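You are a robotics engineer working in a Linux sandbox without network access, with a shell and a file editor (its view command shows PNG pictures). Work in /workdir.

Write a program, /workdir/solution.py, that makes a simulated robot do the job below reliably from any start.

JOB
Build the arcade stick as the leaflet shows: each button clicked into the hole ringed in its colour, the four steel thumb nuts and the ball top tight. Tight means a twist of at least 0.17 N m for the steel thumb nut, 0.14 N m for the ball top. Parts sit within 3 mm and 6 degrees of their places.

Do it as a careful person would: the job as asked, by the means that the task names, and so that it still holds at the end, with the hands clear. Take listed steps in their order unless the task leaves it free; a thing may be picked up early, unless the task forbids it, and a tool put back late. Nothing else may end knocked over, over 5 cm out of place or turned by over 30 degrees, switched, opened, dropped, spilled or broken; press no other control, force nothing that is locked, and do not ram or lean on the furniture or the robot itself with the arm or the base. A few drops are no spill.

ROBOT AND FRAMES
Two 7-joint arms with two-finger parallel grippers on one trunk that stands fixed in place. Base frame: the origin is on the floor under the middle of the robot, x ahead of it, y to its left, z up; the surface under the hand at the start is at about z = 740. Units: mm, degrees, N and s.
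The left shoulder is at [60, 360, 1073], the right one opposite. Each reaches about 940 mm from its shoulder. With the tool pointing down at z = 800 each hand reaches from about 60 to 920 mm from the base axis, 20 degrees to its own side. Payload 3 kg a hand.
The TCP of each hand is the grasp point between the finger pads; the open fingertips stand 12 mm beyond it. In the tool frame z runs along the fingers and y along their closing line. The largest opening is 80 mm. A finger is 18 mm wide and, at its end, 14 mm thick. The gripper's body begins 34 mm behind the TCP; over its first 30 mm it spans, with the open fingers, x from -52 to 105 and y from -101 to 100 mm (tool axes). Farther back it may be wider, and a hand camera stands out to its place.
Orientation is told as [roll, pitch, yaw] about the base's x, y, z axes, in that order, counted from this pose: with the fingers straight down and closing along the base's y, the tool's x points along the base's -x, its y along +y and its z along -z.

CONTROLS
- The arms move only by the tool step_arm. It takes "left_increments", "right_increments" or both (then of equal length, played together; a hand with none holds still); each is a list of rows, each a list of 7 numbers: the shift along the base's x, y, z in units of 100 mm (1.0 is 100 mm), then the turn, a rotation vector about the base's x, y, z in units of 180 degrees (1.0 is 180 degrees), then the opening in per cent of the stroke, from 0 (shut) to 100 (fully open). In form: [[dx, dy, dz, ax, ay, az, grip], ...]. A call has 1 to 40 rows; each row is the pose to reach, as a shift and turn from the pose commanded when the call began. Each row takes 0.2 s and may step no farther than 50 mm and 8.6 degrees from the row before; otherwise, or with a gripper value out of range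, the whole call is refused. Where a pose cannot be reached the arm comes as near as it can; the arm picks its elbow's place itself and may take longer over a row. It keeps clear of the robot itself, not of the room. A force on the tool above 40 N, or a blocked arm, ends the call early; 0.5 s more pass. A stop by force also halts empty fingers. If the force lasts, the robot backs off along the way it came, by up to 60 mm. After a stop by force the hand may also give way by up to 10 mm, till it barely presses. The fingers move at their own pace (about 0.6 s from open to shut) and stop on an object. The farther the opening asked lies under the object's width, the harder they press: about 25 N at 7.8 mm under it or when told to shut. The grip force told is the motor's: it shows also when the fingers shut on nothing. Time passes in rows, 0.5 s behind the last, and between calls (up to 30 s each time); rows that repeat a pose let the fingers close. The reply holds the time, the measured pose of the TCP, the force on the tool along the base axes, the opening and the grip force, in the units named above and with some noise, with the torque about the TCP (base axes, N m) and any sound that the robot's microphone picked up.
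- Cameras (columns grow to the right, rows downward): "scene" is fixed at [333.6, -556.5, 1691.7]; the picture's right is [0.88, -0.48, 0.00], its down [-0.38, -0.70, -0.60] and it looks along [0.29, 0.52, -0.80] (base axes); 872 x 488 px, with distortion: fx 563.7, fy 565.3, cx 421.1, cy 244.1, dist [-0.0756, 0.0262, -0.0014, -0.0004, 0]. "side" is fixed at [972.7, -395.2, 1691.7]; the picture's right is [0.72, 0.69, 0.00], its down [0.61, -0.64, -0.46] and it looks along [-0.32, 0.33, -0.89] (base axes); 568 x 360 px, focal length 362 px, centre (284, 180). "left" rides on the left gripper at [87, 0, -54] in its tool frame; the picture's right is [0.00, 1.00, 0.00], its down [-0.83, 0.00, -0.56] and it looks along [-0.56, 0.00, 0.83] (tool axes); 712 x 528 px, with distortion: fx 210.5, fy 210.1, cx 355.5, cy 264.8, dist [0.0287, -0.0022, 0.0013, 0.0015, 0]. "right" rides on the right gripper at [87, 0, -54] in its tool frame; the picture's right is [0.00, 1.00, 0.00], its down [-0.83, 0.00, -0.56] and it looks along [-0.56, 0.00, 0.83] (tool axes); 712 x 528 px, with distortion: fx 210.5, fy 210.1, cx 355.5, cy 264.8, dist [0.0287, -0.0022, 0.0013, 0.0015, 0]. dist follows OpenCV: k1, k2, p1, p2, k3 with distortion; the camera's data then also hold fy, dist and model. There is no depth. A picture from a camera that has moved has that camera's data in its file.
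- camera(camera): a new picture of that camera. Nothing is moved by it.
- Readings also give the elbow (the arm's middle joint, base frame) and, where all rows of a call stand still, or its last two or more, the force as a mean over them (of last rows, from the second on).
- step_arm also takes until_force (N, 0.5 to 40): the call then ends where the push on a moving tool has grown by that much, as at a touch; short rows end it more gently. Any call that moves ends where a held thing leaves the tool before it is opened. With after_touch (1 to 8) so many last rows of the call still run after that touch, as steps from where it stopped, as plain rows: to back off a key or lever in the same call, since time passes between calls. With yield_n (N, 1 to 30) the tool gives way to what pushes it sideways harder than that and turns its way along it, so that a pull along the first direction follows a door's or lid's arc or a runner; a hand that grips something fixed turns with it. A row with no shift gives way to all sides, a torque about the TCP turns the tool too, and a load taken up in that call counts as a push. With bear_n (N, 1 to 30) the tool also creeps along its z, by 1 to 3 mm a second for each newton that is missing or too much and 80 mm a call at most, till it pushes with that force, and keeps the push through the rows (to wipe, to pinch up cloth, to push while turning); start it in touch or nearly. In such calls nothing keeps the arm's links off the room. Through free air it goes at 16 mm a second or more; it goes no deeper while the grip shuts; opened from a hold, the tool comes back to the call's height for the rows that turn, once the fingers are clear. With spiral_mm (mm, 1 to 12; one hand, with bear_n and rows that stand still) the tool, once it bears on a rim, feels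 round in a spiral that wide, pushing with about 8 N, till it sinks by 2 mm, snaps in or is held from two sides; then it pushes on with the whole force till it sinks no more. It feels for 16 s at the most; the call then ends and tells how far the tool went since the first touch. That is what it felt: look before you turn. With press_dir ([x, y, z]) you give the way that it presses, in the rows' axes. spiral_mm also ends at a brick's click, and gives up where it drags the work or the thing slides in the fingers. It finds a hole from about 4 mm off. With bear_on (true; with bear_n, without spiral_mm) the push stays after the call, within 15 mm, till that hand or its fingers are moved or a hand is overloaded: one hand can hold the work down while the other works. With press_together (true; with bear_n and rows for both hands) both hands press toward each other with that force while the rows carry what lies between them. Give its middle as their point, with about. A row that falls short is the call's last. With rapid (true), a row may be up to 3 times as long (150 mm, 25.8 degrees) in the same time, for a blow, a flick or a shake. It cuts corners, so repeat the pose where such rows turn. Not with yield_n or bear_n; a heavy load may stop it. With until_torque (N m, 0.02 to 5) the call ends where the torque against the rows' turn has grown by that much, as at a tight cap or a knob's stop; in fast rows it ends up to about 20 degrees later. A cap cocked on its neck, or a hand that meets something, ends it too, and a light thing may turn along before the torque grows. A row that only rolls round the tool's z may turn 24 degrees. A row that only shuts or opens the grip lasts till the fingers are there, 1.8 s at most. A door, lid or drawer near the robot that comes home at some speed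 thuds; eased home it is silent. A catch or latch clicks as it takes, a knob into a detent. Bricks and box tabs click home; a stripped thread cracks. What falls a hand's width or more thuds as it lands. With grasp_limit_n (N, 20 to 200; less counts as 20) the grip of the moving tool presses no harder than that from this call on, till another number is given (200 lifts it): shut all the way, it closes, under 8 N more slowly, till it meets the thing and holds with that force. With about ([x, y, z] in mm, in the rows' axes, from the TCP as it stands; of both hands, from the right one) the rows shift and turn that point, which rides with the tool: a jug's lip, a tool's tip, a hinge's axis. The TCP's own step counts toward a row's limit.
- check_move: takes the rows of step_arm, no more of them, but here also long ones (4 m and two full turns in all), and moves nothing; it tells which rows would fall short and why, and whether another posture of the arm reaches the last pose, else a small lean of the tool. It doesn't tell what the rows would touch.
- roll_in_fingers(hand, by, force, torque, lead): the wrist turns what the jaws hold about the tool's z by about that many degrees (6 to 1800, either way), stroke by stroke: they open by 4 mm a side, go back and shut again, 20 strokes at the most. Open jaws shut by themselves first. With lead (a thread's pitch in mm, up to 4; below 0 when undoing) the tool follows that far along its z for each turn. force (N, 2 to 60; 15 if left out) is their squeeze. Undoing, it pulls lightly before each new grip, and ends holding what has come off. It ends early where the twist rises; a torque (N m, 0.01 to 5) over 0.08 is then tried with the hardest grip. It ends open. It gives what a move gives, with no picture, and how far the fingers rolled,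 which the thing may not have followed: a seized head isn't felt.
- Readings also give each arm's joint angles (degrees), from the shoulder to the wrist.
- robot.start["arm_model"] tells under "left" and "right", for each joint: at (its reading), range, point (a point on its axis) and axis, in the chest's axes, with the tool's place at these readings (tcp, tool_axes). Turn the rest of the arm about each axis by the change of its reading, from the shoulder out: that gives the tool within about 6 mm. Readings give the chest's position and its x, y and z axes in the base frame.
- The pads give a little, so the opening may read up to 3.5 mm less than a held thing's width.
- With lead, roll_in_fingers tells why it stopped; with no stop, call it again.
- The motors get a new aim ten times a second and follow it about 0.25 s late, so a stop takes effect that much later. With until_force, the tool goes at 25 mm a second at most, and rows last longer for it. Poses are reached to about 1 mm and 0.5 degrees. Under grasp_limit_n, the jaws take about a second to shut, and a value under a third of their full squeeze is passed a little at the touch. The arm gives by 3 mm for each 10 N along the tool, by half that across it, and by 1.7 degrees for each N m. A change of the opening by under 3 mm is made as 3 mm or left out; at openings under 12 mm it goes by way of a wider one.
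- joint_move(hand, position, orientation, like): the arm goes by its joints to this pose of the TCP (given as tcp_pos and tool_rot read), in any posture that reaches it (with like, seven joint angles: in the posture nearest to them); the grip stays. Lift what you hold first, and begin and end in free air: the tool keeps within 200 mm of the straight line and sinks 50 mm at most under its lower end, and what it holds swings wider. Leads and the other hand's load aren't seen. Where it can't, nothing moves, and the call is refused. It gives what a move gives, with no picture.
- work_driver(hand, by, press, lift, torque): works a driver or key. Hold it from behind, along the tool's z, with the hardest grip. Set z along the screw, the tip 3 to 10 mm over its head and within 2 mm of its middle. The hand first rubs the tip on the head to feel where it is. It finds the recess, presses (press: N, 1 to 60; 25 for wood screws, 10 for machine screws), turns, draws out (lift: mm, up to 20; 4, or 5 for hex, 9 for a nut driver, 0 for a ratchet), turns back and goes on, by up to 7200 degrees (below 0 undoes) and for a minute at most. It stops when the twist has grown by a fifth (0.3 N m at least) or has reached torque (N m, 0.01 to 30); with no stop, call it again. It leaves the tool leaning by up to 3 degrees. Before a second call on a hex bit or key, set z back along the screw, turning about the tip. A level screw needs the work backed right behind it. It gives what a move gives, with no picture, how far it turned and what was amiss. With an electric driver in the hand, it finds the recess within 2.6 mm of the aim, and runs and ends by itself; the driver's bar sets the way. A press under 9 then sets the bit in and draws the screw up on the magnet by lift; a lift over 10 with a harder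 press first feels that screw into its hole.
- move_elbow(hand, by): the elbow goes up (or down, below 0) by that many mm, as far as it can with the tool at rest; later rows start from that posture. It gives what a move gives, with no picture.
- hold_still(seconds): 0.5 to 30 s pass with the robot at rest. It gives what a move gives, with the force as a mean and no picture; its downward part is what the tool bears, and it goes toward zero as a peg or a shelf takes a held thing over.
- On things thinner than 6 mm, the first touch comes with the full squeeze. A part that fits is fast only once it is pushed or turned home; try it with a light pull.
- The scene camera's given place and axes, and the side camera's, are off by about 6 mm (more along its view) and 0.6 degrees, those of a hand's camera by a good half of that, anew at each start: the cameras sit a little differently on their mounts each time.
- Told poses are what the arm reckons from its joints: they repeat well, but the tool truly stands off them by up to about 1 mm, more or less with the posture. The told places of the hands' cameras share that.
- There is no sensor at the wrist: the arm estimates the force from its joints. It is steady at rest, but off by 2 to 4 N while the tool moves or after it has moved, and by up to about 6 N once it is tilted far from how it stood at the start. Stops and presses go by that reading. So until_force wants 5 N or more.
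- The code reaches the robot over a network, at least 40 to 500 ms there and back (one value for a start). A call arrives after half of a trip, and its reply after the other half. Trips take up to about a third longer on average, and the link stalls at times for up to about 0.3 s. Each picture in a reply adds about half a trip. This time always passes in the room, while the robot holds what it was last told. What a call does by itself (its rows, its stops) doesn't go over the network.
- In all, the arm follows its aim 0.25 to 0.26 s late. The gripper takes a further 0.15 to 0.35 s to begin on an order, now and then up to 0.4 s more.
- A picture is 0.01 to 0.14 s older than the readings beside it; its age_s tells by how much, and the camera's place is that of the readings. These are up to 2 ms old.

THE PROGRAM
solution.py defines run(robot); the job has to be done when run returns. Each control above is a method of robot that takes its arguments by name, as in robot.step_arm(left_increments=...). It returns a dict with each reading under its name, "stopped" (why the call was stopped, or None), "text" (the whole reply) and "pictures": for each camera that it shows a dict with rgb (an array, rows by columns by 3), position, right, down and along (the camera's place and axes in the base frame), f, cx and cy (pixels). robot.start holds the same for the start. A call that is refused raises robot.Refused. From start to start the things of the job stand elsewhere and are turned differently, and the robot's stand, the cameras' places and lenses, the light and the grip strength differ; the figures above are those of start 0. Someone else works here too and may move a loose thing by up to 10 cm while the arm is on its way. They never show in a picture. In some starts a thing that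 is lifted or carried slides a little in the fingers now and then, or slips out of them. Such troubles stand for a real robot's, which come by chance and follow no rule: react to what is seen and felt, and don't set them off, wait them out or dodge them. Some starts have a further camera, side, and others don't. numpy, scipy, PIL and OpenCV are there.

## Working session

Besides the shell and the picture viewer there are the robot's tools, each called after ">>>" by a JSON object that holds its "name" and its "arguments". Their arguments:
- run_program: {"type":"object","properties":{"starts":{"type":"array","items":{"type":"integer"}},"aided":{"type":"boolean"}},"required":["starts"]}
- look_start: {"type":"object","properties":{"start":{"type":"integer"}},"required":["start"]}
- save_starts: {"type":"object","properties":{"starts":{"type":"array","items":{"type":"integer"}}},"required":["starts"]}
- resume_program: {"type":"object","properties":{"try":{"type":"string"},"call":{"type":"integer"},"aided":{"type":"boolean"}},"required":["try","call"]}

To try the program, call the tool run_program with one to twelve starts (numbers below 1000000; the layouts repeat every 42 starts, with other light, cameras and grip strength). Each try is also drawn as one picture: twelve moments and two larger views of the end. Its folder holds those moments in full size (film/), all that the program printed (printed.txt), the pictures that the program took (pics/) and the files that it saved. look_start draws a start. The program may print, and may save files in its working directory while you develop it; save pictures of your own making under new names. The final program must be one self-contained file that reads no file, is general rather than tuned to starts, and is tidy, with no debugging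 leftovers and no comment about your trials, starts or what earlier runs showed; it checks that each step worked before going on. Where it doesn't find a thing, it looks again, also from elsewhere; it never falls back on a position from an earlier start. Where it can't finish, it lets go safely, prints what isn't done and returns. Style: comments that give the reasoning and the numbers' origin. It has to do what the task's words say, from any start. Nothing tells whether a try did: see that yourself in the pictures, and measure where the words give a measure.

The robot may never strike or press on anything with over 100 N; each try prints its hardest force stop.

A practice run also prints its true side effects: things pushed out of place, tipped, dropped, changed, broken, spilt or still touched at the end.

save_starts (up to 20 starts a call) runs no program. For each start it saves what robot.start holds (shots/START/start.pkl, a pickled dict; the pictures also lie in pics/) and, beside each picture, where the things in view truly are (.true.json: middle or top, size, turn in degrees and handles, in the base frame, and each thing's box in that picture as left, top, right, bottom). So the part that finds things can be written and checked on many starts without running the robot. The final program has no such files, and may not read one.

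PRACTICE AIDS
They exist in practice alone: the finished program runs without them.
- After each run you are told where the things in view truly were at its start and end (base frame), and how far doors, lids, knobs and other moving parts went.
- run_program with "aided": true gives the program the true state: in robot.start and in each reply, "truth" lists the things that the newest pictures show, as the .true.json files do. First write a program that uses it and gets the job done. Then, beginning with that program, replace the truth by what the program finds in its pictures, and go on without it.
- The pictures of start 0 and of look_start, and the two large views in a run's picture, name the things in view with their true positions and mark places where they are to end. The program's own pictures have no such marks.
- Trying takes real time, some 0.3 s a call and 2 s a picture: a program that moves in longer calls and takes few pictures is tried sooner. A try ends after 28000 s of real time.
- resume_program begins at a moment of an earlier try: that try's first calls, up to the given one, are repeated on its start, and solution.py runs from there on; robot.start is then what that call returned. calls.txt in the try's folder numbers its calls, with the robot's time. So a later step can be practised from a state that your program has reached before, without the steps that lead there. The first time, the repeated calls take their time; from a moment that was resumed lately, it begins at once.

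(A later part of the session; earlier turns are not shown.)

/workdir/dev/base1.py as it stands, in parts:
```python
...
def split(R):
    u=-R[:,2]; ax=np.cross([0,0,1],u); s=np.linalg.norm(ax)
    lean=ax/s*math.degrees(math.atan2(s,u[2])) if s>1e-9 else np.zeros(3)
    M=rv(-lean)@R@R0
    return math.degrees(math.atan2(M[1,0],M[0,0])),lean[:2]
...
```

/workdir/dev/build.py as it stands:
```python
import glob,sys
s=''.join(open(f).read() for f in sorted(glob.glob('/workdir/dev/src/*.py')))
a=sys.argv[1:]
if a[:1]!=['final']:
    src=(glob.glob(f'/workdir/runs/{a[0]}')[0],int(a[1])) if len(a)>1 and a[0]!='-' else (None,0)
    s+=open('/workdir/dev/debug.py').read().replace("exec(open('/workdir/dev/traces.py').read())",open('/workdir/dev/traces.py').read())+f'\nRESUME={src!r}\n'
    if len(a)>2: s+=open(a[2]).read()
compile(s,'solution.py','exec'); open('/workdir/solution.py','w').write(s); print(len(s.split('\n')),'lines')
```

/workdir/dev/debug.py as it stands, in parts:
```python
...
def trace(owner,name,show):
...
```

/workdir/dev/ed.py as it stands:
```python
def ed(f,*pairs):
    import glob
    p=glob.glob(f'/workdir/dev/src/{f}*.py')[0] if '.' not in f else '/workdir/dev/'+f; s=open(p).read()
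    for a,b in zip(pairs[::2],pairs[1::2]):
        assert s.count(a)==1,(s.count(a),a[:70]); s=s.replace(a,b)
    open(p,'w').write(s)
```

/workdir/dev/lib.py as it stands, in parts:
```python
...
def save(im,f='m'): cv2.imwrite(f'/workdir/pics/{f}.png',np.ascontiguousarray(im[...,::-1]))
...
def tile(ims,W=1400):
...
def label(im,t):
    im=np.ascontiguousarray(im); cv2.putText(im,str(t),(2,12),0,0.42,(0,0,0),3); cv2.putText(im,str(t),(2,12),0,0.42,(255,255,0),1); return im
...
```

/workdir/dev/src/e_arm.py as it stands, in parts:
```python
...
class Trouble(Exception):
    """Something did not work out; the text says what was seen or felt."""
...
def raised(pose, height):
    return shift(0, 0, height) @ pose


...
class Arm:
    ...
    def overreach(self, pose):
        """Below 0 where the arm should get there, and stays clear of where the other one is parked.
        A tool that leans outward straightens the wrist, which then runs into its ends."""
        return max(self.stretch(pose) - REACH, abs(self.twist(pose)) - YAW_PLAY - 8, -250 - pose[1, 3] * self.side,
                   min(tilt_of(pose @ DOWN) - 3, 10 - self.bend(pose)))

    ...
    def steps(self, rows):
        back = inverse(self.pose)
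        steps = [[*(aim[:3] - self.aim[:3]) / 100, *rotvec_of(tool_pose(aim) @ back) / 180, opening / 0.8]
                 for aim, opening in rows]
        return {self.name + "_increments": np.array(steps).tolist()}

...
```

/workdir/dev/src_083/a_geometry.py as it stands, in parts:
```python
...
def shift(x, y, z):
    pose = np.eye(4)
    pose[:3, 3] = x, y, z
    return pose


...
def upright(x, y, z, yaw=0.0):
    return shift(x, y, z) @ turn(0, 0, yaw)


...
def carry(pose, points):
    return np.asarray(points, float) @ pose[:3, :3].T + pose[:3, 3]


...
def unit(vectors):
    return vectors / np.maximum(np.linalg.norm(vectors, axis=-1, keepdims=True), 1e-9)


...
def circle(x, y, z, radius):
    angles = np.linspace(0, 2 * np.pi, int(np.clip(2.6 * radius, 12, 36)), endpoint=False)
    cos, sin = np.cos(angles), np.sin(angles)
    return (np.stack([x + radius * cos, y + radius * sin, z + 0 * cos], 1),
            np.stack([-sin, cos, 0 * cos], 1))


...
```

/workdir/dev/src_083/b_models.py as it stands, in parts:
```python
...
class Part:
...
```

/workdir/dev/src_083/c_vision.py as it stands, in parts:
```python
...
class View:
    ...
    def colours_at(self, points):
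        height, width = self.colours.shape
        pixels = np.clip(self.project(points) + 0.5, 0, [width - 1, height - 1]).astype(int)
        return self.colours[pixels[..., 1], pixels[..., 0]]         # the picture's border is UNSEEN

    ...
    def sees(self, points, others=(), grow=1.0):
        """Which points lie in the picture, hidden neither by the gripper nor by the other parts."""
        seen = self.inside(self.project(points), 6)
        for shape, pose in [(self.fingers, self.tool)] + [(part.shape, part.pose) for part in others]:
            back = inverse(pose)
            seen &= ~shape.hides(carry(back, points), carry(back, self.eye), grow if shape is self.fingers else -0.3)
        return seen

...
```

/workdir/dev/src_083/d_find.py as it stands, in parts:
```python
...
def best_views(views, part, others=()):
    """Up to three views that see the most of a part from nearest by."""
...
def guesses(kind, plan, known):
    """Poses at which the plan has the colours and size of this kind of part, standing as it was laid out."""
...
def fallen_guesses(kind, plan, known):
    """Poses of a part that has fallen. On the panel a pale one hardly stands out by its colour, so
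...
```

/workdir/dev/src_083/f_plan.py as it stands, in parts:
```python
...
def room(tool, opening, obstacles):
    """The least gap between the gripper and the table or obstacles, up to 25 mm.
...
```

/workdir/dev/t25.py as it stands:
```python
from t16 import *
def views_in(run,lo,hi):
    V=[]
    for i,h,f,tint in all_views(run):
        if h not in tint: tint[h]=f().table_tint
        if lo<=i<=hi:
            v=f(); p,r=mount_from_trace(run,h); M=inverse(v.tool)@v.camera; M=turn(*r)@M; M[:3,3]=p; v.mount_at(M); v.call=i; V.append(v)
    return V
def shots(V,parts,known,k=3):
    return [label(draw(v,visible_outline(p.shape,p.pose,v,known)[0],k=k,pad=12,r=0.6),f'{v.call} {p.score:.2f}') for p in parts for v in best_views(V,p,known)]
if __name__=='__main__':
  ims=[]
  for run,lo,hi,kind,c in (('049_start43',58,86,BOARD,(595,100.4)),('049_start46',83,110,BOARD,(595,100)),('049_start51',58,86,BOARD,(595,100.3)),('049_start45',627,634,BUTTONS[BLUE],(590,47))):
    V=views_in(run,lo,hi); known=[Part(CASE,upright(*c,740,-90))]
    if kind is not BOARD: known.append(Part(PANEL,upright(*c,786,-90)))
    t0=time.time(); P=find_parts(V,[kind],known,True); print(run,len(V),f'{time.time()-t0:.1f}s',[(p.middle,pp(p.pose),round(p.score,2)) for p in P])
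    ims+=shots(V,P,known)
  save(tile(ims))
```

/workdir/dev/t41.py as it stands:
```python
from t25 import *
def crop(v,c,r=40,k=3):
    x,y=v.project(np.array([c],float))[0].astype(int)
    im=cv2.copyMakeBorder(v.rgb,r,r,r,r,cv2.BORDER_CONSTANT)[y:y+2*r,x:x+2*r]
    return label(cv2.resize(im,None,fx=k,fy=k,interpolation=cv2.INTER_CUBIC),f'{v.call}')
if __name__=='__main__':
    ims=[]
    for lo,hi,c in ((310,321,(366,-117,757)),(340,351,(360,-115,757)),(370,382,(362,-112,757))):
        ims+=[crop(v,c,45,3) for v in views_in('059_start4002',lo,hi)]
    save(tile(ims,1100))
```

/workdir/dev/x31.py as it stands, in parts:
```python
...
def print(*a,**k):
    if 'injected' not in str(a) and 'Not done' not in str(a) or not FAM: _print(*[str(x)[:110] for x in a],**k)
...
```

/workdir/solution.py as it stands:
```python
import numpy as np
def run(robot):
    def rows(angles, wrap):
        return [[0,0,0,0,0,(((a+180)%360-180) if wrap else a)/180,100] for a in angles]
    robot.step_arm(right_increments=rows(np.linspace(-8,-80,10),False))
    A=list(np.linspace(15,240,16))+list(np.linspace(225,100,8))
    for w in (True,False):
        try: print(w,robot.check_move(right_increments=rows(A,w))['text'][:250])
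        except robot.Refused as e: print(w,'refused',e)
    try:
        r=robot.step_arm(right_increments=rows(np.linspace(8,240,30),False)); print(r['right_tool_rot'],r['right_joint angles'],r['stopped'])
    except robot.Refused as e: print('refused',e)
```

```bash
cd /workdir/dev; PYTHONPATH=. python3 - <<'E'
from ed import ed
ed('e','''        steps = self.steps([(aim, self.opening) for aim in aims[::-1][::1 + len(aims) // 40][::-1]])
        try:
''','''        steps = self.steps([(aim, self.opening) for aim in aims[::-1][::1 + len(aims) // 40][::-1]])
        for before, row in itertools.pairwise(steps[self.name + "_increments"]):
            # The check takes the turns as they stand, so past a half turn they have to go on growing.
            short = np.array(row[3:6])
            row[3:6] = min(short, short - 2 * unit(short), key=lambda way: np.linalg.norm(way - before[3:6])).tolist()
        try:
''')
ed('g','''            if back == 0 or (arm.overreach(pose) < 0 and room(pose, 80, obstacles) > 8):
''','''            camera = pose @ arm.mount       # a leaning hand may turn it away; it sees 51 degrees up and down
            in_sight = unit((tool - camera)[:3, 3]) @ camera[:3, 2] > math.cos(math.radians(42))
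            if back == 0 or (in_sight and arm.overreach(pose) < 0 and room(pose, 80, obstacles) > 8):
''')
ed('h','''        if found < 0.5:
            raise Trouble(f"the {base''','''        if found < 0.35:
            raise Trouble(f"the {base''')
ed('d','''def examine(kind, pose, views, reach=6.0, others=()):
    """Fits a kind of part near a pose, and scores how much it looks like one."""
    views = best_views(views, Part(kind, pose), others)
    if not views:
        return Part(kind, pose, 0.0, 0.0)
''','''def in_holes(known):
    """The poses of a button that has dropped into a hole of the panel, down to its catches."""
    return [part.pose @ shift(*hole, PANEL_TOP - CATCHES) for part in known if part.kind is PANEL for hole in BIG_HOLES + SMALL_HOLES]


def examine(kind, pose, views, reach=6.0, others=()):
    """Fits a kind of part near a pose, and scores how much it looks like one."""
    if kind in BUTTONS.values() and any(np.allclose(pose, hole, atol=0.9) for hole in in_holes(others)):
        # There it has hardly any edges, but an empty hole is dark. White takes on the table's tint.
        disc, colours = carry(pose, circle(0, 0, CATCHES, 8)[0]), kind.colours + (TABLE,) * (PALE in kind.colours)
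        shares = [np.isin(view.colours_at(disc), colours).mean() for view in best_views(views, Part(kind, raised(pose, CATCHES)))]
        return Part(kind, pose, *[np.mean(shares or [0]) ** 2] * 2)
    views = best_views(views, Part(kind, pose), others)
    if not views:
        return Part(kind, pose, 0.0, 0.0)
''','''    poses = [*guesses(kind, plan, known), *fallen_guesses(kind, plan, known)]
    if kind.name.endswith("button"):    # it may have dropped into a hole, down to its catches
        poses += [part.pose @ shift(*hole, PANEL_TOP - 21) for part in known if part.kind is PANEL for hole in BIG_HOLES + SMALL_HOLES]
''','''    poses = [*guesses(kind, plan, known), *fallen_guesses(kind, plan, known), *in_holes(known) * kind.name.endswith("button")]
''')
ed('b','''BALL_MIDDLE = 16.0
''','''CATCHES = 21.0        # a button sinks this far into its hole before they hold it up
BALL_MIDDLE = 16.0
''')
E
sed -n 1,75p src/a_geometry.py; cat t16.py | head -40
```

```text
"""Builds the arcade stick in the leaflet's order, with the two hand cameras as its eyes.

Every part is a small solid model that is fitted to the edges in the pictures. A grasp is
chosen by reach and by clearance from all known things; the held part and its place are then
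measured in one picture, and the part is set in by touch. Units: mm, degrees, N, N m.
"""
import collections
import copy
import dataclasses
import functools
import itertools
import math

import cv2
import numpy as np
from scipy.ndimage import maximum_filter1d
from scipy.optimize import linear_sum_assignment
from scipy.spatial.transform import Rotation

TABLE_Z = 740.0
UP = np.array([0.0, 0.0, 1.0])


# ---------------------------------------------------------------- poses (4 x 4 matrices)

def shift(x, y, z):
    pose = np.eye(4)
    pose[:3, 3] = x, y, z
    return pose


def turn(x, y, z):
    """The pose that turns by this rotation vector."""
    pose = np.eye(4)
    pose[:3, :3] = cv2.Rodrigues(np.radians([float(x), float(y), float(z)]))[0]
    return pose


def upright(x, y, z, yaw=0.0):
    return shift(x, y, z) @ turn(0, 0, yaw)


def inverse(pose):
    return np.linalg.inv(pose)


def carry(pose, points):
    return np.asarray(points, float) @ pose[:3, :3].T + pose[:3, 3]


def yaw_of(pose):
    return math.degrees(math.atan2(pose[1, 0] - pose[0, 1], pose[0, 0] + pose[1, 1]))


def tilt_of(pose):
    return math.degrees(math.acos(np.clip(pose[2, 2], -1, 1)))


def rotvec_of(pose):
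    return Rotation.from_matrix(pose[:3, :3]).as_rotvec(degrees=True)


def wrap(angle, period=360.0):
    return (angle + period / 2) % period - period / 2


def gap(a, b):
    """The level distance between two poses."""
    return float(np.linalg.norm(a[:2, 3] - b[:2, 3]))


def unit(vectors):
    return vectors / np.maximum(np.linalg.norm(vectors, axis=-1, keepdims=True), 1e-9)


from t4 import *
import re
def mount_from_trace(run,h):
    t=[l for l in open(glob.glob('/workdir/runs/'+run)[0]+'/trace.txt') if ' survey case' in l][0]
    v=[np.array(x.split(),float) for x in re.findall(r'\[([^\]]*)\]',t)]
    return v[0:2] if h=='right' else v[2:4]
def view_at(run,call):
    for i,h,f,tint in all_views(run):
        if i==call:
            tint[h]=np.zeros(2); v=f(); p,r=mount_from_trace(run,h); M=inverse(v.tool)@v.camera; M=turn(*r)@M; M[:3,3]=p; v.mount_at(M); return v
if __name__=='__main__':
  for run,c in (('039_start6',123),('039_start6',126),('039_start5',117),('039_start5',120),('039_start8',101),('039_start8',104),('039_start2',148)):
    v=view_at(run,c).from_tool(); P0=shift(-3.95,3.51,3.61)@turn(0,0,58)@DOWN
    R=[]
    for ry in range(-8,9,2):
        for z in (0,3,6):
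            p,s=fit(PANEL.shape,shift(0,0,z)@turn(0,ry,0)@P0,[v],(2,1,2,1,2,2),8)
            R.append((s,ry,z,p))
    R.sort(key=lambda r:-r[0]); s,ry,z,p=R[0]; print(run,c,round(s,2),p[:3,3],rotvec_of(p@inverse(P0)),sum(r[0]>s-0.05 for r in R),[ (r[1],r[2]) for r in R if r[0]>s-0.05])
```

```bash
cd /workdir/dev; PYTHONPATH=. python3 - <<'E'
from ed import ed
ed('d','''def examine(kind, pose, views, reach=6.0, others=()):
    """Fits a kind of part near a pose, and scores how much it looks like one."""
    if kind in BUTTONS.values() and any(np.allclose(pose, hole, atol=0.9) for hole in in_holes(others)):
        # There it has hardly any edges, but an empty hole is dark. White takes on the table's tint.
        disc, colours = carry(pose, circle(0, 0, CATCHES, 8)[0]), kind.colours + (TABLE,) * (PALE in kind.colours)
        shares = [np.isin(view.colours_at(disc), colours).mean() for view in best_views(views, Part(kind, raised(pose, CATCHES)))]
        return Part(kind, pose, *[np.mean(shares or [0]) ** 2] * 2)
''','''def examine_hole(kind, pose, views):
    """In its ring a coloured button has hardly any edges, but an empty hole is dark. White takes on the table's tint."""
    mouth, colours = pose @ shift(0, 0, CATCHES), kind.colours + (TABLE,) * (PALE in kind.colours)
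    shares = [np.isin(view.colours_at(carry(mouth, circle(0, 0, 0, 8)[0])), colours).mean()
              for view in best_views(views, Part(kind, mouth))]
    return Part(kind, pose, np.mean(shares or [0]) ** 4)


def examine(kind, pose, views, reach=6.0, others=()):
    """Fits a kind of part near a pose, and scores how much it looks like one."""
    if kind in BUTTONS.values() and any(np.linalg.norm(pose - hole) < 0.5 for hole in in_holes(others)):
        return examine_hole(kind, pose, views)
''')
E
cat > t77.py <<'E'
from t41 import *
import re
def panel_at(run,call):
    t=[l for l in open(f'/workdir/runs/{run}/trace.txt') if ' locate (' in l and int(l.split()[0])<=call][-1]
    x,y,z,yaw=map(float,re.findall(r'-?\d+\.\d+',t.split('locate')[1])[:4]); return Part(PANEL,upright(x,y,786,yaw))
for run,lo,hi in (('086_start143',638,646),('086_start143',647,652),('086_start143',648,648),('086_start143',672,690),('086_start134',430,440),('086_start137',470,490)):
    V=views_in(run,lo,hi); P=panel_at(run,lo); print(run,[v.call for v in V])
    for K in BUTTONS.values():
        print('  ',K.name[:5],np.array([examine(K,h,V,3,[P]).likeness for h in in_holes([P])]).round(2))
E
python3 t77.py
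```

```text
086_start143 [639, 642, 645]
   red b [1. 0. 0. 0. 0. 1. 0. 0. 0. 0.]
   yello [0.   0.   0.93 0.   0.   0.   0.   0.   0.   0.  ]
   blue  [0.   0.72 0.   0.   1.   0.   0.   0.02 0.   0.  ]
   white [0.   0.02 0.   1.   0.   0.   1.   0.   0.   0.  ]
086_start143 [648, 651]
   red b [1.   0.   0.   0.   0.   1.   0.   0.02 0.   0.  ]
   yello [0. 0. 1. 0. 0. 0. 0. 0. 0. 0.]
   blue  [0. 1. 0. 0. 1. 0. 0. 0. 0. 0.]
   white [0.   0.   0.   0.86 0.   0.   0.81 0.   0.   0.  ]
086_start143 [648]
   red b [1. 0. 0. 0. 0. 1. 0. 0. 0. 0.]
   yello [0. 0. 1. 0. 0. 0. 0. 0. 0. 0.]
   blue  [0. 1. 0. 0. 1. 0. 0. 0. 0. 0.]
   white [0. 0. 0. 1. 0. 0. 1. 0. 0. 0.]
086_start143 [672, 674, 676, 678, 680, 682, 686, 688, 690]
   red b [0.78 0.   0.   0.   0.   1.   0.   0.14 0.   0.  ]
   yello [0.   0.   0.81 0.   0.   0.   0.   0.   0.   0.  ]
   blue  [0.   1.   0.   0.   1.   0.   0.   0.03 0.   0.  ]
   white [0. 0. 0. 1. 0. 0. 1. 0. 0. 0.]
086_start134 [431, 434, 438, 440]
   red b [0. 0. 0. 0. 0. 0. 0. 0. 0. 0.]
   yello [0. 0. 0. 0. 0. 0. 0. 0. 0. 0.]
   blue  [0. 0. 0. 0. 0. 0. 0. 0. 0. 0.]
   white [0. 0. 0. 0. 0. 0. 0. 0. 0. 0.]
086_start137 [471, 474, 476, 486, 488]
   red b [0.25 0.   0.   0.   0.   0.   0.   0.   0.   0.  ]
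   yello [0.25 0.   0.03 0.   0.   0.   0.   0.   0.   0.  ]
   blue  [0.   1.   0.01 0.05 0.12 0.04 0.02 0.03 0.   0.  ]
   white [0. 0. 0. 0. 0. 0. 0. 0. 0. 0.]
```

```bash
cd /workdir/runs; for d in *; do s=${d#*start}; l=$((s%42)); if [ $l = 4 -o $l = 7 -o $l = 13 ]; then echo "$d L$l: $(head -c 420 $d/printed.txt | tr '\n' '|')"; fi; done; cd ../dev; python3 - <<'E'
from t41 import *
V=views_in('086_start130',0,61); c=np.array([746,-62,757.]); ims=[]
for v in V:
    d=np.linalg.norm(v.eye-c)
    if d<260 and v.sees(c[None]).all():
        r=int(210*60/d)+2; ims.append((d,label(crop(v,c,r,240/r),f'          {d:.0f}')))
ims.sort(key=lambda p:p[0]); save(tile([i for _,i in ims[:6]],1500))
E
```

```text
019_start4 L4: 
025_start13 L13: 
025_start4 L4: 
025_start7 L7: 
033_start7 L7: board: the board does not go in; trying again|board: there is no way to grasp the board; trying again|Not done: the right arm was stopped on its way: the arm fell short|^^^^^^^^^^|  File "solution.py", line 885, in move|    raise Trouble(f"the {self.name} arm was stopped on its way: {why}")|<run_path>.Trouble: the right arm was stopped on its way: the arm fell short||calls 184 real 234 cpu 71|
034_start13 L13: Not done: the board does not go in|calls 153 real 176 cpu 25|
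034_start4 L4: Not done: the fingers met something on their way down to the board|calls 78 real 156 cpu 37|
034_start7 L7: Not done: the board is jammed on the tray, and the other hand can't get there|calls 64 real 151 cpu 32|
035_start7 L7: (365.2,0.4,768.0) y92.0 t1.5 (330.2,559.8,1080.4) y-0.1 t0.1|0 True (354.0,190.0,759.0) y-90.0 t0.0 [ 0.  0. -1.] [-0.  1.  0.]|press [352.6 189.9 758.3] [1.1 0.4 0.3]|2 [364.8  -1.5 770. ] [-0.5 -0.6  7.5] 34.8|4 [365.4  -4.1 770. ] [ 0.3 -1.1  2.9] 34.8|6 [365.4  -5.6 770.1] [-1.7 -0.7  3.6] 34.8|9 [364.6  -8.5 770. ] [ 0.1 -0.3 -0.1] 34.8|12 [365.  -11.9 770. ] [ 0.6 -1.   0.5] 34.8|15 [365.1 -14.3 770.1] [-0.4  0
036_start7 L7: (365.2,0.4,768.0) y92.0 t1.5 (330.2,559.8,1080.4) y-0.1 t0.1|0 True (354.0,190.0,759.0) y-90.0 t0.0 [ 0.  0. -1.] [-0.  1.  0.]|time_s: 157.4|left_tcp_pos: [353.5, 189.7, 758.5]|left_tool_rot: [0.0, 0.0, -90.1]|left_contact_force: [0.2, 0.0, 6.1]|left_moment: [0.09, 0.23, 0.12]|left_grip_width: 3.8|left_finger_force: 0.0|left_joint angles: [13.4, 18.5, 5.6, 159.9, -46.2, 2.4, -25.3]|left_elbow: [232.1, 311.1, 1346.9]
037_start7 L7: (365.2,0.4,768.0) y92.0 t1.5 (330.2,559.8,1080.4) y-0.1 t0.1|-20 True (354.0,194.4,758.2) y-90.0 t20.0 [ 0.   -0.34 -0.94] [-0.    0.94 -0.34]|stopped in row 10 (left hand): the force on the tool changed by as much as was asked; the commanded pose now lies on the row's line, as far along as the tool got|None .8|right_finger_force: 44.6|right_joint angles: [10.2, 30.9, 33.1, 136.8, -47.6, 24.6, -7.2]|right_elbow: [270
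038_start7 L7: (365.2,0.4,768.0) y92.0 t1.5 (330.2,559.8,1080.4) y-0.1 t0.1|-20 True (354.0,194.4,758.2) y-90.0 t20.0 [ 0.   -0.34 -0.94] [-0.    0.94 -0.34]|stopped in row 10 (left hand): the force on the tool changed by as much as was asked; the commanded pose now lies on the row's line, as far along as the tool got|press [354.2 194.2 760. ] [-2.4  5.2 27.5]|0 [364.7 -31.4 783.2] [ 0.4 -1.5  1.6] stopped in row 12 (right hand): t
049_start46 L4: board: the board has slipped out of the fingers|Stopped: no loose board is to be seen.|Not done, still to be set in: 1 x panel, 1 x board, 1 x lever, 2 x red button, 2 x yellow button, 2 x blue button, 2 x white button, 2 x black button, 1 x ball top, 4 x thumb nut, 1 x sleeve, 1 x washer.|calls 185 real 284 cpu 53|
059_start5005 L7: board: the fingers met something on their way down to the board|board: the fingers met something on their way down to the board|board: the board has slipped out of the fingers|board: the board has slipped out of the fingers|board: the board has slipped out of the fingers|FAILED board no loose board is to be seen|panel: the panel does not go in|panel: the panel does not go in|panel: the panel has shifted in the finger
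059_start5011 L13: board: the board has slipped out of the fingers|e 292, in vstack|    return _nx.concatenate(arrs, 0, dtype=dtype, casting=casting)|           ~~~~~~~~~~~~~~~^|calls 69 real 164 cpu 77|
060_start5011 L13: start (726.1,-128.6,773.3) y110.3 t4.0 [ 1.4 -0.3 -0.5] 6.1 encode[739, -128, 764]t4 dust w[741, -86, 758]t4|up0 (725.7,-129.0,783.7) y110.3 t4.2 [ 1.3 -0.2 -1.5] 6.1 encode[738, -129, 774]t4 dust w[740, -87, 768]t4|up1 (725.7,-128.3,793.6) y110.3 t4.2 [ 2.   0.9 -0.8] 6.1 encode[739, -128, 784]t4 dust w[740, -86, 778]t4|up2 (725.9,-128.6,803.8) y110.3 t4.2 [ 2.3  1.6 -2.2] 6.1 encode[739, -129, 795]t4 dust w[740, -8
061_start5011 L13: start (726.1,-128.6,773.3) y110.3 t4.0 [ 1.4 -0.3 -0.5] 6.1 encode[739, -128, 764]t4 dust w[741, -86, 758]t4|(736.3,-20.4,739.6) y93.9 t0.0|23.3|held (731.6,45.4,759.7) y-86.1 t8.0 [0.1 0.5 0.3] 23.3 encode[739, -128, 765]t4 dust w[766, -69, 748]t0|out0 None (725.5,-131.2,774.5) y110.5 t3.7 [ 1.6  6.9 -1. ] 6.1 encode[738, -131, 766]t4 dust w[765, -72, 748]t0|out1 None (724.6,-134.3,774.2) y110.8 t3.5 [ 1.3 11.8 -0.6
062_start5011 L13: 23.3|held (731.9,45.9,759.7) y-86.1 t8.1 [-0.7 -0.4  0. ] 23.3 enc[739, -128, 765]t4 dus[741, -83, 759]t4|up0 (726.0,-128.0,776.8) y110.3 t4.0 [ 1.4  1.3 -1.6] 6.1 enc[739, -128, 768]t5 dus[740, -83, 761]t5|up1 (725.7,-128.2,781.4) y110.2 t4.4 [ 1.6  1.3 -3.2] 6.1 enc[738, -128, 772]t5 dus[740, -83, 765]t6|up2 (725.7,-128.0,784.7) y110.3 t4.6 [ 1.3  1.8 -3.9] 6.1 enc[739, -128, 776]t6 dus[740, -83, 768]t7|up3 (725.7,
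063_start5011 L13: 10.497676215636906|held (733.8,25.7,760.5) y-85.7 t11.9 [ 1.3 -0.8  1.7] 0.0 enc[738, -128, 765]t5 dus[739, -82, 758]t4|out0 (726.4,-137.5,773.7) y110.3 t3.8 [0.7 1.5 0.3] 6.1 enc[739, -137, 765]t5 dus[739, -92, 758]t4|out1 (726.4,-142.8,773.9) y110.6 t3.7 [0.2 5.8 0.3] 6.1 enc[739, -142, 765]t5 dus[739, -96, 758]t4|out2 (725.9,-147.2,773.8) y110.9 t3.5 [ 0.  12.8  0.3] 6.1 enc[739, -147, 765]t5 dus[738, -101, 758]t4
064_start5011 L13: 23.3|held (731.6,45.4,760.1) y-86.1 t8.3 [ 1.2 -0.5  1.6] [-0.11  0.2   0.01] 23.3 enc[739, -128, 765]t4 dus[764, -61, 748]t0|sw0 (742.1,-131.3,775.4) y129.4 t4.2 [ 2.9  1.3 -0.9] [ 0.05  0.07 -0.7 ] 8.0 enc[754, -128, 767]t4 dus[769, -61, 749]t1|sw1 (711.5,-122.5,775.3) y91.2 t4.6 [-3.4 -6.5 -0.3] [-0.08  0.11  0.7 ] 11.1 enc[724, -123, 766]t4 dus[755, -60, 749]t1|sw2 (741.5,-131.1,778.3) y129.2 t4.2 [ 4.4  3.6 -1.1
065_start5011 L13: 23.3|held (731.8,45.6,759.7) y-85.9 t8.2 [0.6 0.1 1.4] [-0.14  0.   -0.03] 23.3 enc[739, -128, 765]t4 dus[739, -83, 758]t4|pry8 (725.7,-129.7,771.2) y110.5 t3.2 [0.6 1.9 2.6] [-0.6   0.2   0.01] 6.1 enc[739, -129, 763]t2 dus[739, -83, 758]t3|pry16 (726.3,-131.5,770.8) y110.4 t11.0 [-1.5  2.  13.8] [-0.77  0.44  0.27] 6.1 enc[739, -129, 762]t1 dus[740, -83, 758]t3|the right arm was stopped on its way: stopped in row 7
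066_start5005 L7: start (731.5,-266.0,770.9) y91.6 t0.3 [ 1.   0.8 -0.6] [-0.13  0.    0.06] 6.2 enc[744, -267, 762]t1y-89 dus[734, -232, 758]t1y-90|23.6|held (733.3,-96.7,759.8) y-90.7 t8.1 [ 2.   0.2 -0.3] [0.15 0.18 0.12] 23.6 enc[744, -266, 763]t2y-88 dus[734, -231, 759]t1y-89|sw0 (744.5,-264.4,772.6) y111.1 t0.4 [ 4.  -1.7 -0.4] [-0.13  0.18 -0.33] 10.4 enc[757, -264, 764]t2y-82 dus[744, -230, 760]t1y-84|sw1 (717.8,-261.9,774.2) 
067_start5005 L7: down (732.7,-265.7,769.8) y92.4 t0.4 [-5.6 -2.8 20.5] [0.03 0.12 0.12] 6.2 enc[746, -265, 762]t1y-87 dus[735, -230, 758]t0y-88|down (734.5,-265.5,769.4) y92.2 t0.6 [ 0.1 -1.8 18.2] [-0.08  0.03  0.04] 6.2 enc[747, -265, 762]t1y-88 dus[737, -229, 758]t1y-89|out (730.7,-278.6,771.1) y92.4 t0.0 [ 1.  12.9  0.9] [-0.14  0.06  0.  ] 6.2 enc[743, -278, 763]t1y-88 dus[734, -242, 759]t1y-89|out (731.1,-281.2,771.3) y92.5 t0.
068_start5005 L7: -29.73653836733377 42.027628491181076|begin (745.5,-301.6,788.4) y91.7 t0.1 [ 1.1 -0.1  0.7] [-0.09 -0.01  0.  ] 0.0 enc[744, -266, 763]t2y-88 dus[733, -231, 758]t1y-90|down3 False (746.2,-301.4,769.8) y91.7 t0.4 [-0.6 -1.2  6.4] [-0.08 -0.04  0.13] 0.0 enc[744, -266, 762]t1y-88 dus[733, -231, 758]t1y-89|down6 False (746.4,-301.5,769.5) y91.8 t0.4 [-1.  -0.1  9.5] [-0.03 -0.02  0.12] 0.0 enc[744, -266, 762]t0y-88 dus
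069_start6010 L4: Stopped: end of test.|calls 76 real 110 cpu 30|
069_start6013 L7: FAILED board the board is wedged on the washer's peg, and would take the whole tray along|Stopped: end of test.|calls 56 real 96 cpu 31|
069_start6019 L13: FAILED board the board is wedged on the washer's peg, and would take the whole tray along|Stopped: end of test.|calls 56 real 94 cpu 30|
070_start6010 L4: 0 -39 1.4 -6.3|8 -37 16.2 -7.4|15 -35 25.0 -8.8|25 -34 22.3 -11.7|35 -34 3.2 -21.1|23.4|out4 (744.1,-70.7,770.5) y-68.4 t26.4 [-1.7  0.5 -2.6] 43.1 enc[749, -78, 757]t22y-159 dus[746, -54, 762]t22y-95|out8 (744.3,-74.4,770.3) y-68.4 t26.4 [-2.   0.6 -1.9] 43.1 enc[749, -82, 757]t22y-159 dus[746, -58, 762]t22y-95|out12 (745.3,-77.8,770.4) y-68.4 t26.4 [-1.4  1.9 -1.5] 43.1 enc[750, -85, 757]t22y-159 dus[747, -61, 762]
071_start6010 L4: 23.2|(745.6,-52.4,758.4) y-98.4 t16.9 (748.2,-72.7,749.4) y-158.5 t21.3 [ -5.57 -21.69   0.95]|level (743.2,-63.3,772.8) y-68.7 t5.1 [-0.1  0.3 -1. ] 43.1 enc[748, -75, 763]t0y-158 dus[745, -51, 759]t1y-94|out4 (743.2,-65.6,772.6) y-68.7 t5.2 [-0.9  4.9 -1.9] 43.1 enc[748, -77, 763]t1y-158 dus[745, -53, 759]t1y-94|out8 (743.3,-67.7,772.2) y-68.6 t5.4 [-1.3  7.3 -2.6] 43.1 enc[748, -79, 762]t1y-158 dus[745, -55, 759]t
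072_start6010 L4: 23.2|(745.6,-52.4,758.4) y-98.4 t16.9 (748.2,-72.7,749.4) y-158.5 t21.3 [ -5.57 -21.69   0.95]|level (743.1,-60.7,773.3) y-69.0 t4.1 [-0.8 -2.1  1. ] 43.1 enc[748, -74, 766]t7y-158 dus[745, -50, 758]t6y-95|out8 False [761.1, 78.3, 764.5] (743.6,-65.1,772.6) y-68.9 t3.8 [-0.7  6.1 -0.1] 43.1 enc[748, -78, 764]t4y-158 dus[746, -54, 758]t4y-94|out16 False [759.8, 74.6, 764.6] (743.5,-70.0,772.0) y-68.6 t3.7 [-1.5 12.3  
073_start6010 L4: 5.38588865022383|(745.6,-52.4,758.4) y-98.4 t16.9 (748.2,-72.7,749.4) y-158.5 t21.3 [ -5.57 -21.69   0.95]|level (743.0,-60.9,773.3) y-68.8 t4.2 [-2.  -2.3  0.5] 43.1 enc[748, -74, 765]t7y-158 dus[745, -50, 758]t6y-94|out16 [758.7, 62.7, 760.3] (743.8,-71.2,772.0) y-68.6 t3.7 [-0.5  9.7  1.3] 43.1 enc[749, -84, 763]t3y-158 dus[746, -60, 758]t3y-94|out22 [757.8, 59.9, 760.4] (743.7,-74.8,772.1) y-68.5 t3.6 [-1.3 13.4 
086_start130 L4: Stopped: the board is jammed with the washer on its peg, and must not be forced.|Not done, still to be set in: 1 x panel, 1 x board, 1 x lever, 2 x red button, 2 x yellow button, 2 x blue button, 2 x white button, 2 x black button, 1 x ball top, 4 x thumb nut, 1 x sleeve, 1 x washer.|calls 62 real 210 cpu 31|
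```

View /workdir/pics/m.png

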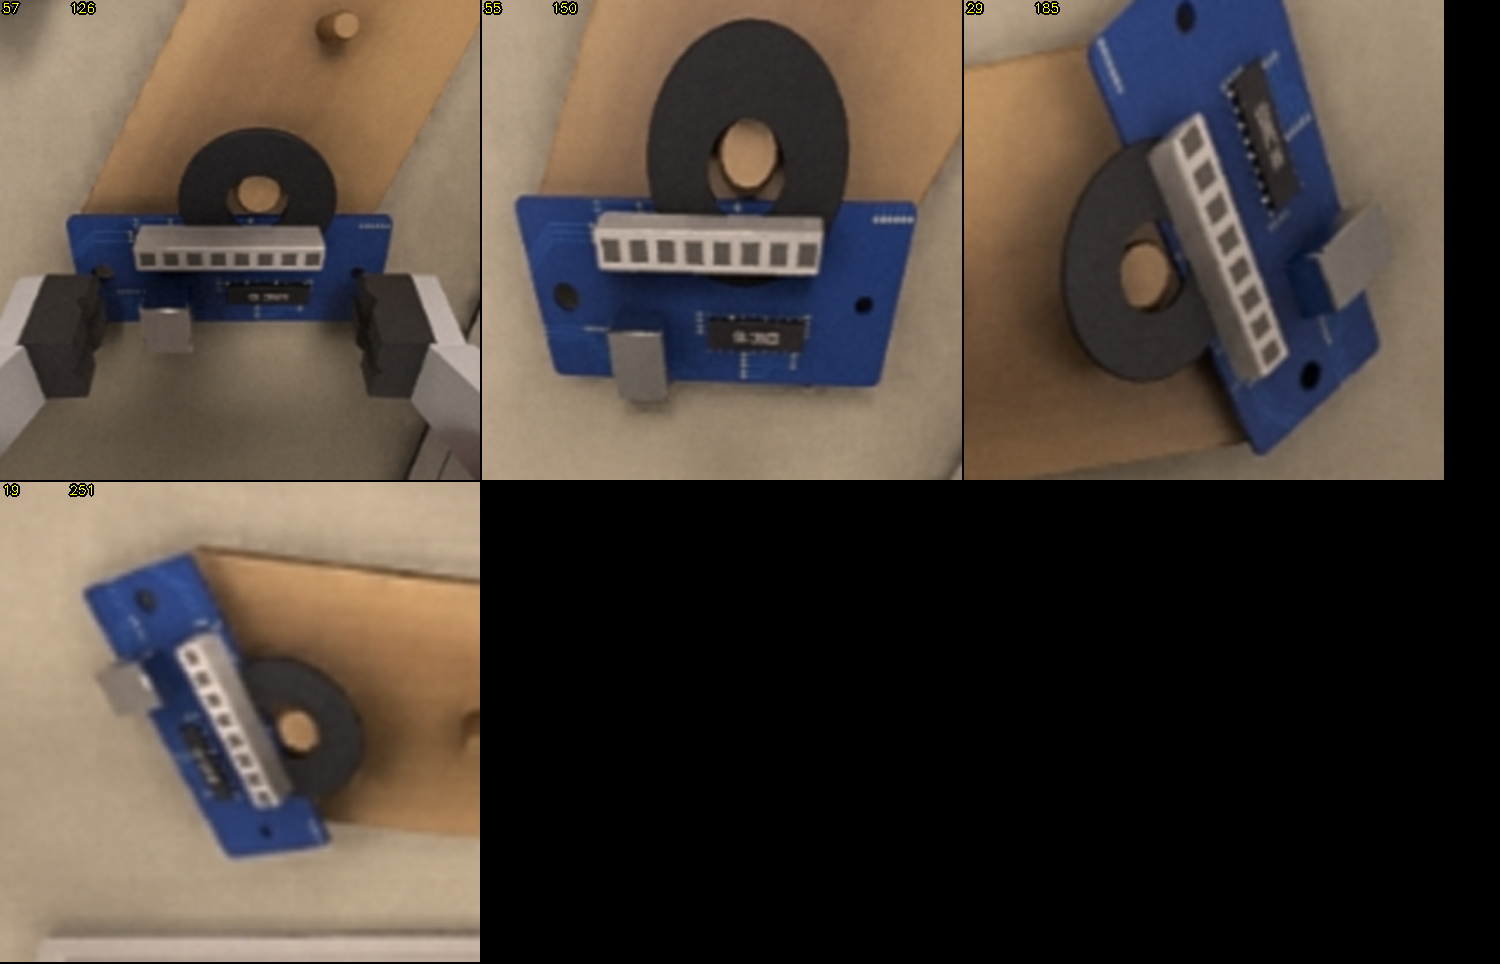

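```bash
cd /workdir/dev; cp -r src src_088; python3 build.py
```

```text
2301 lines
```

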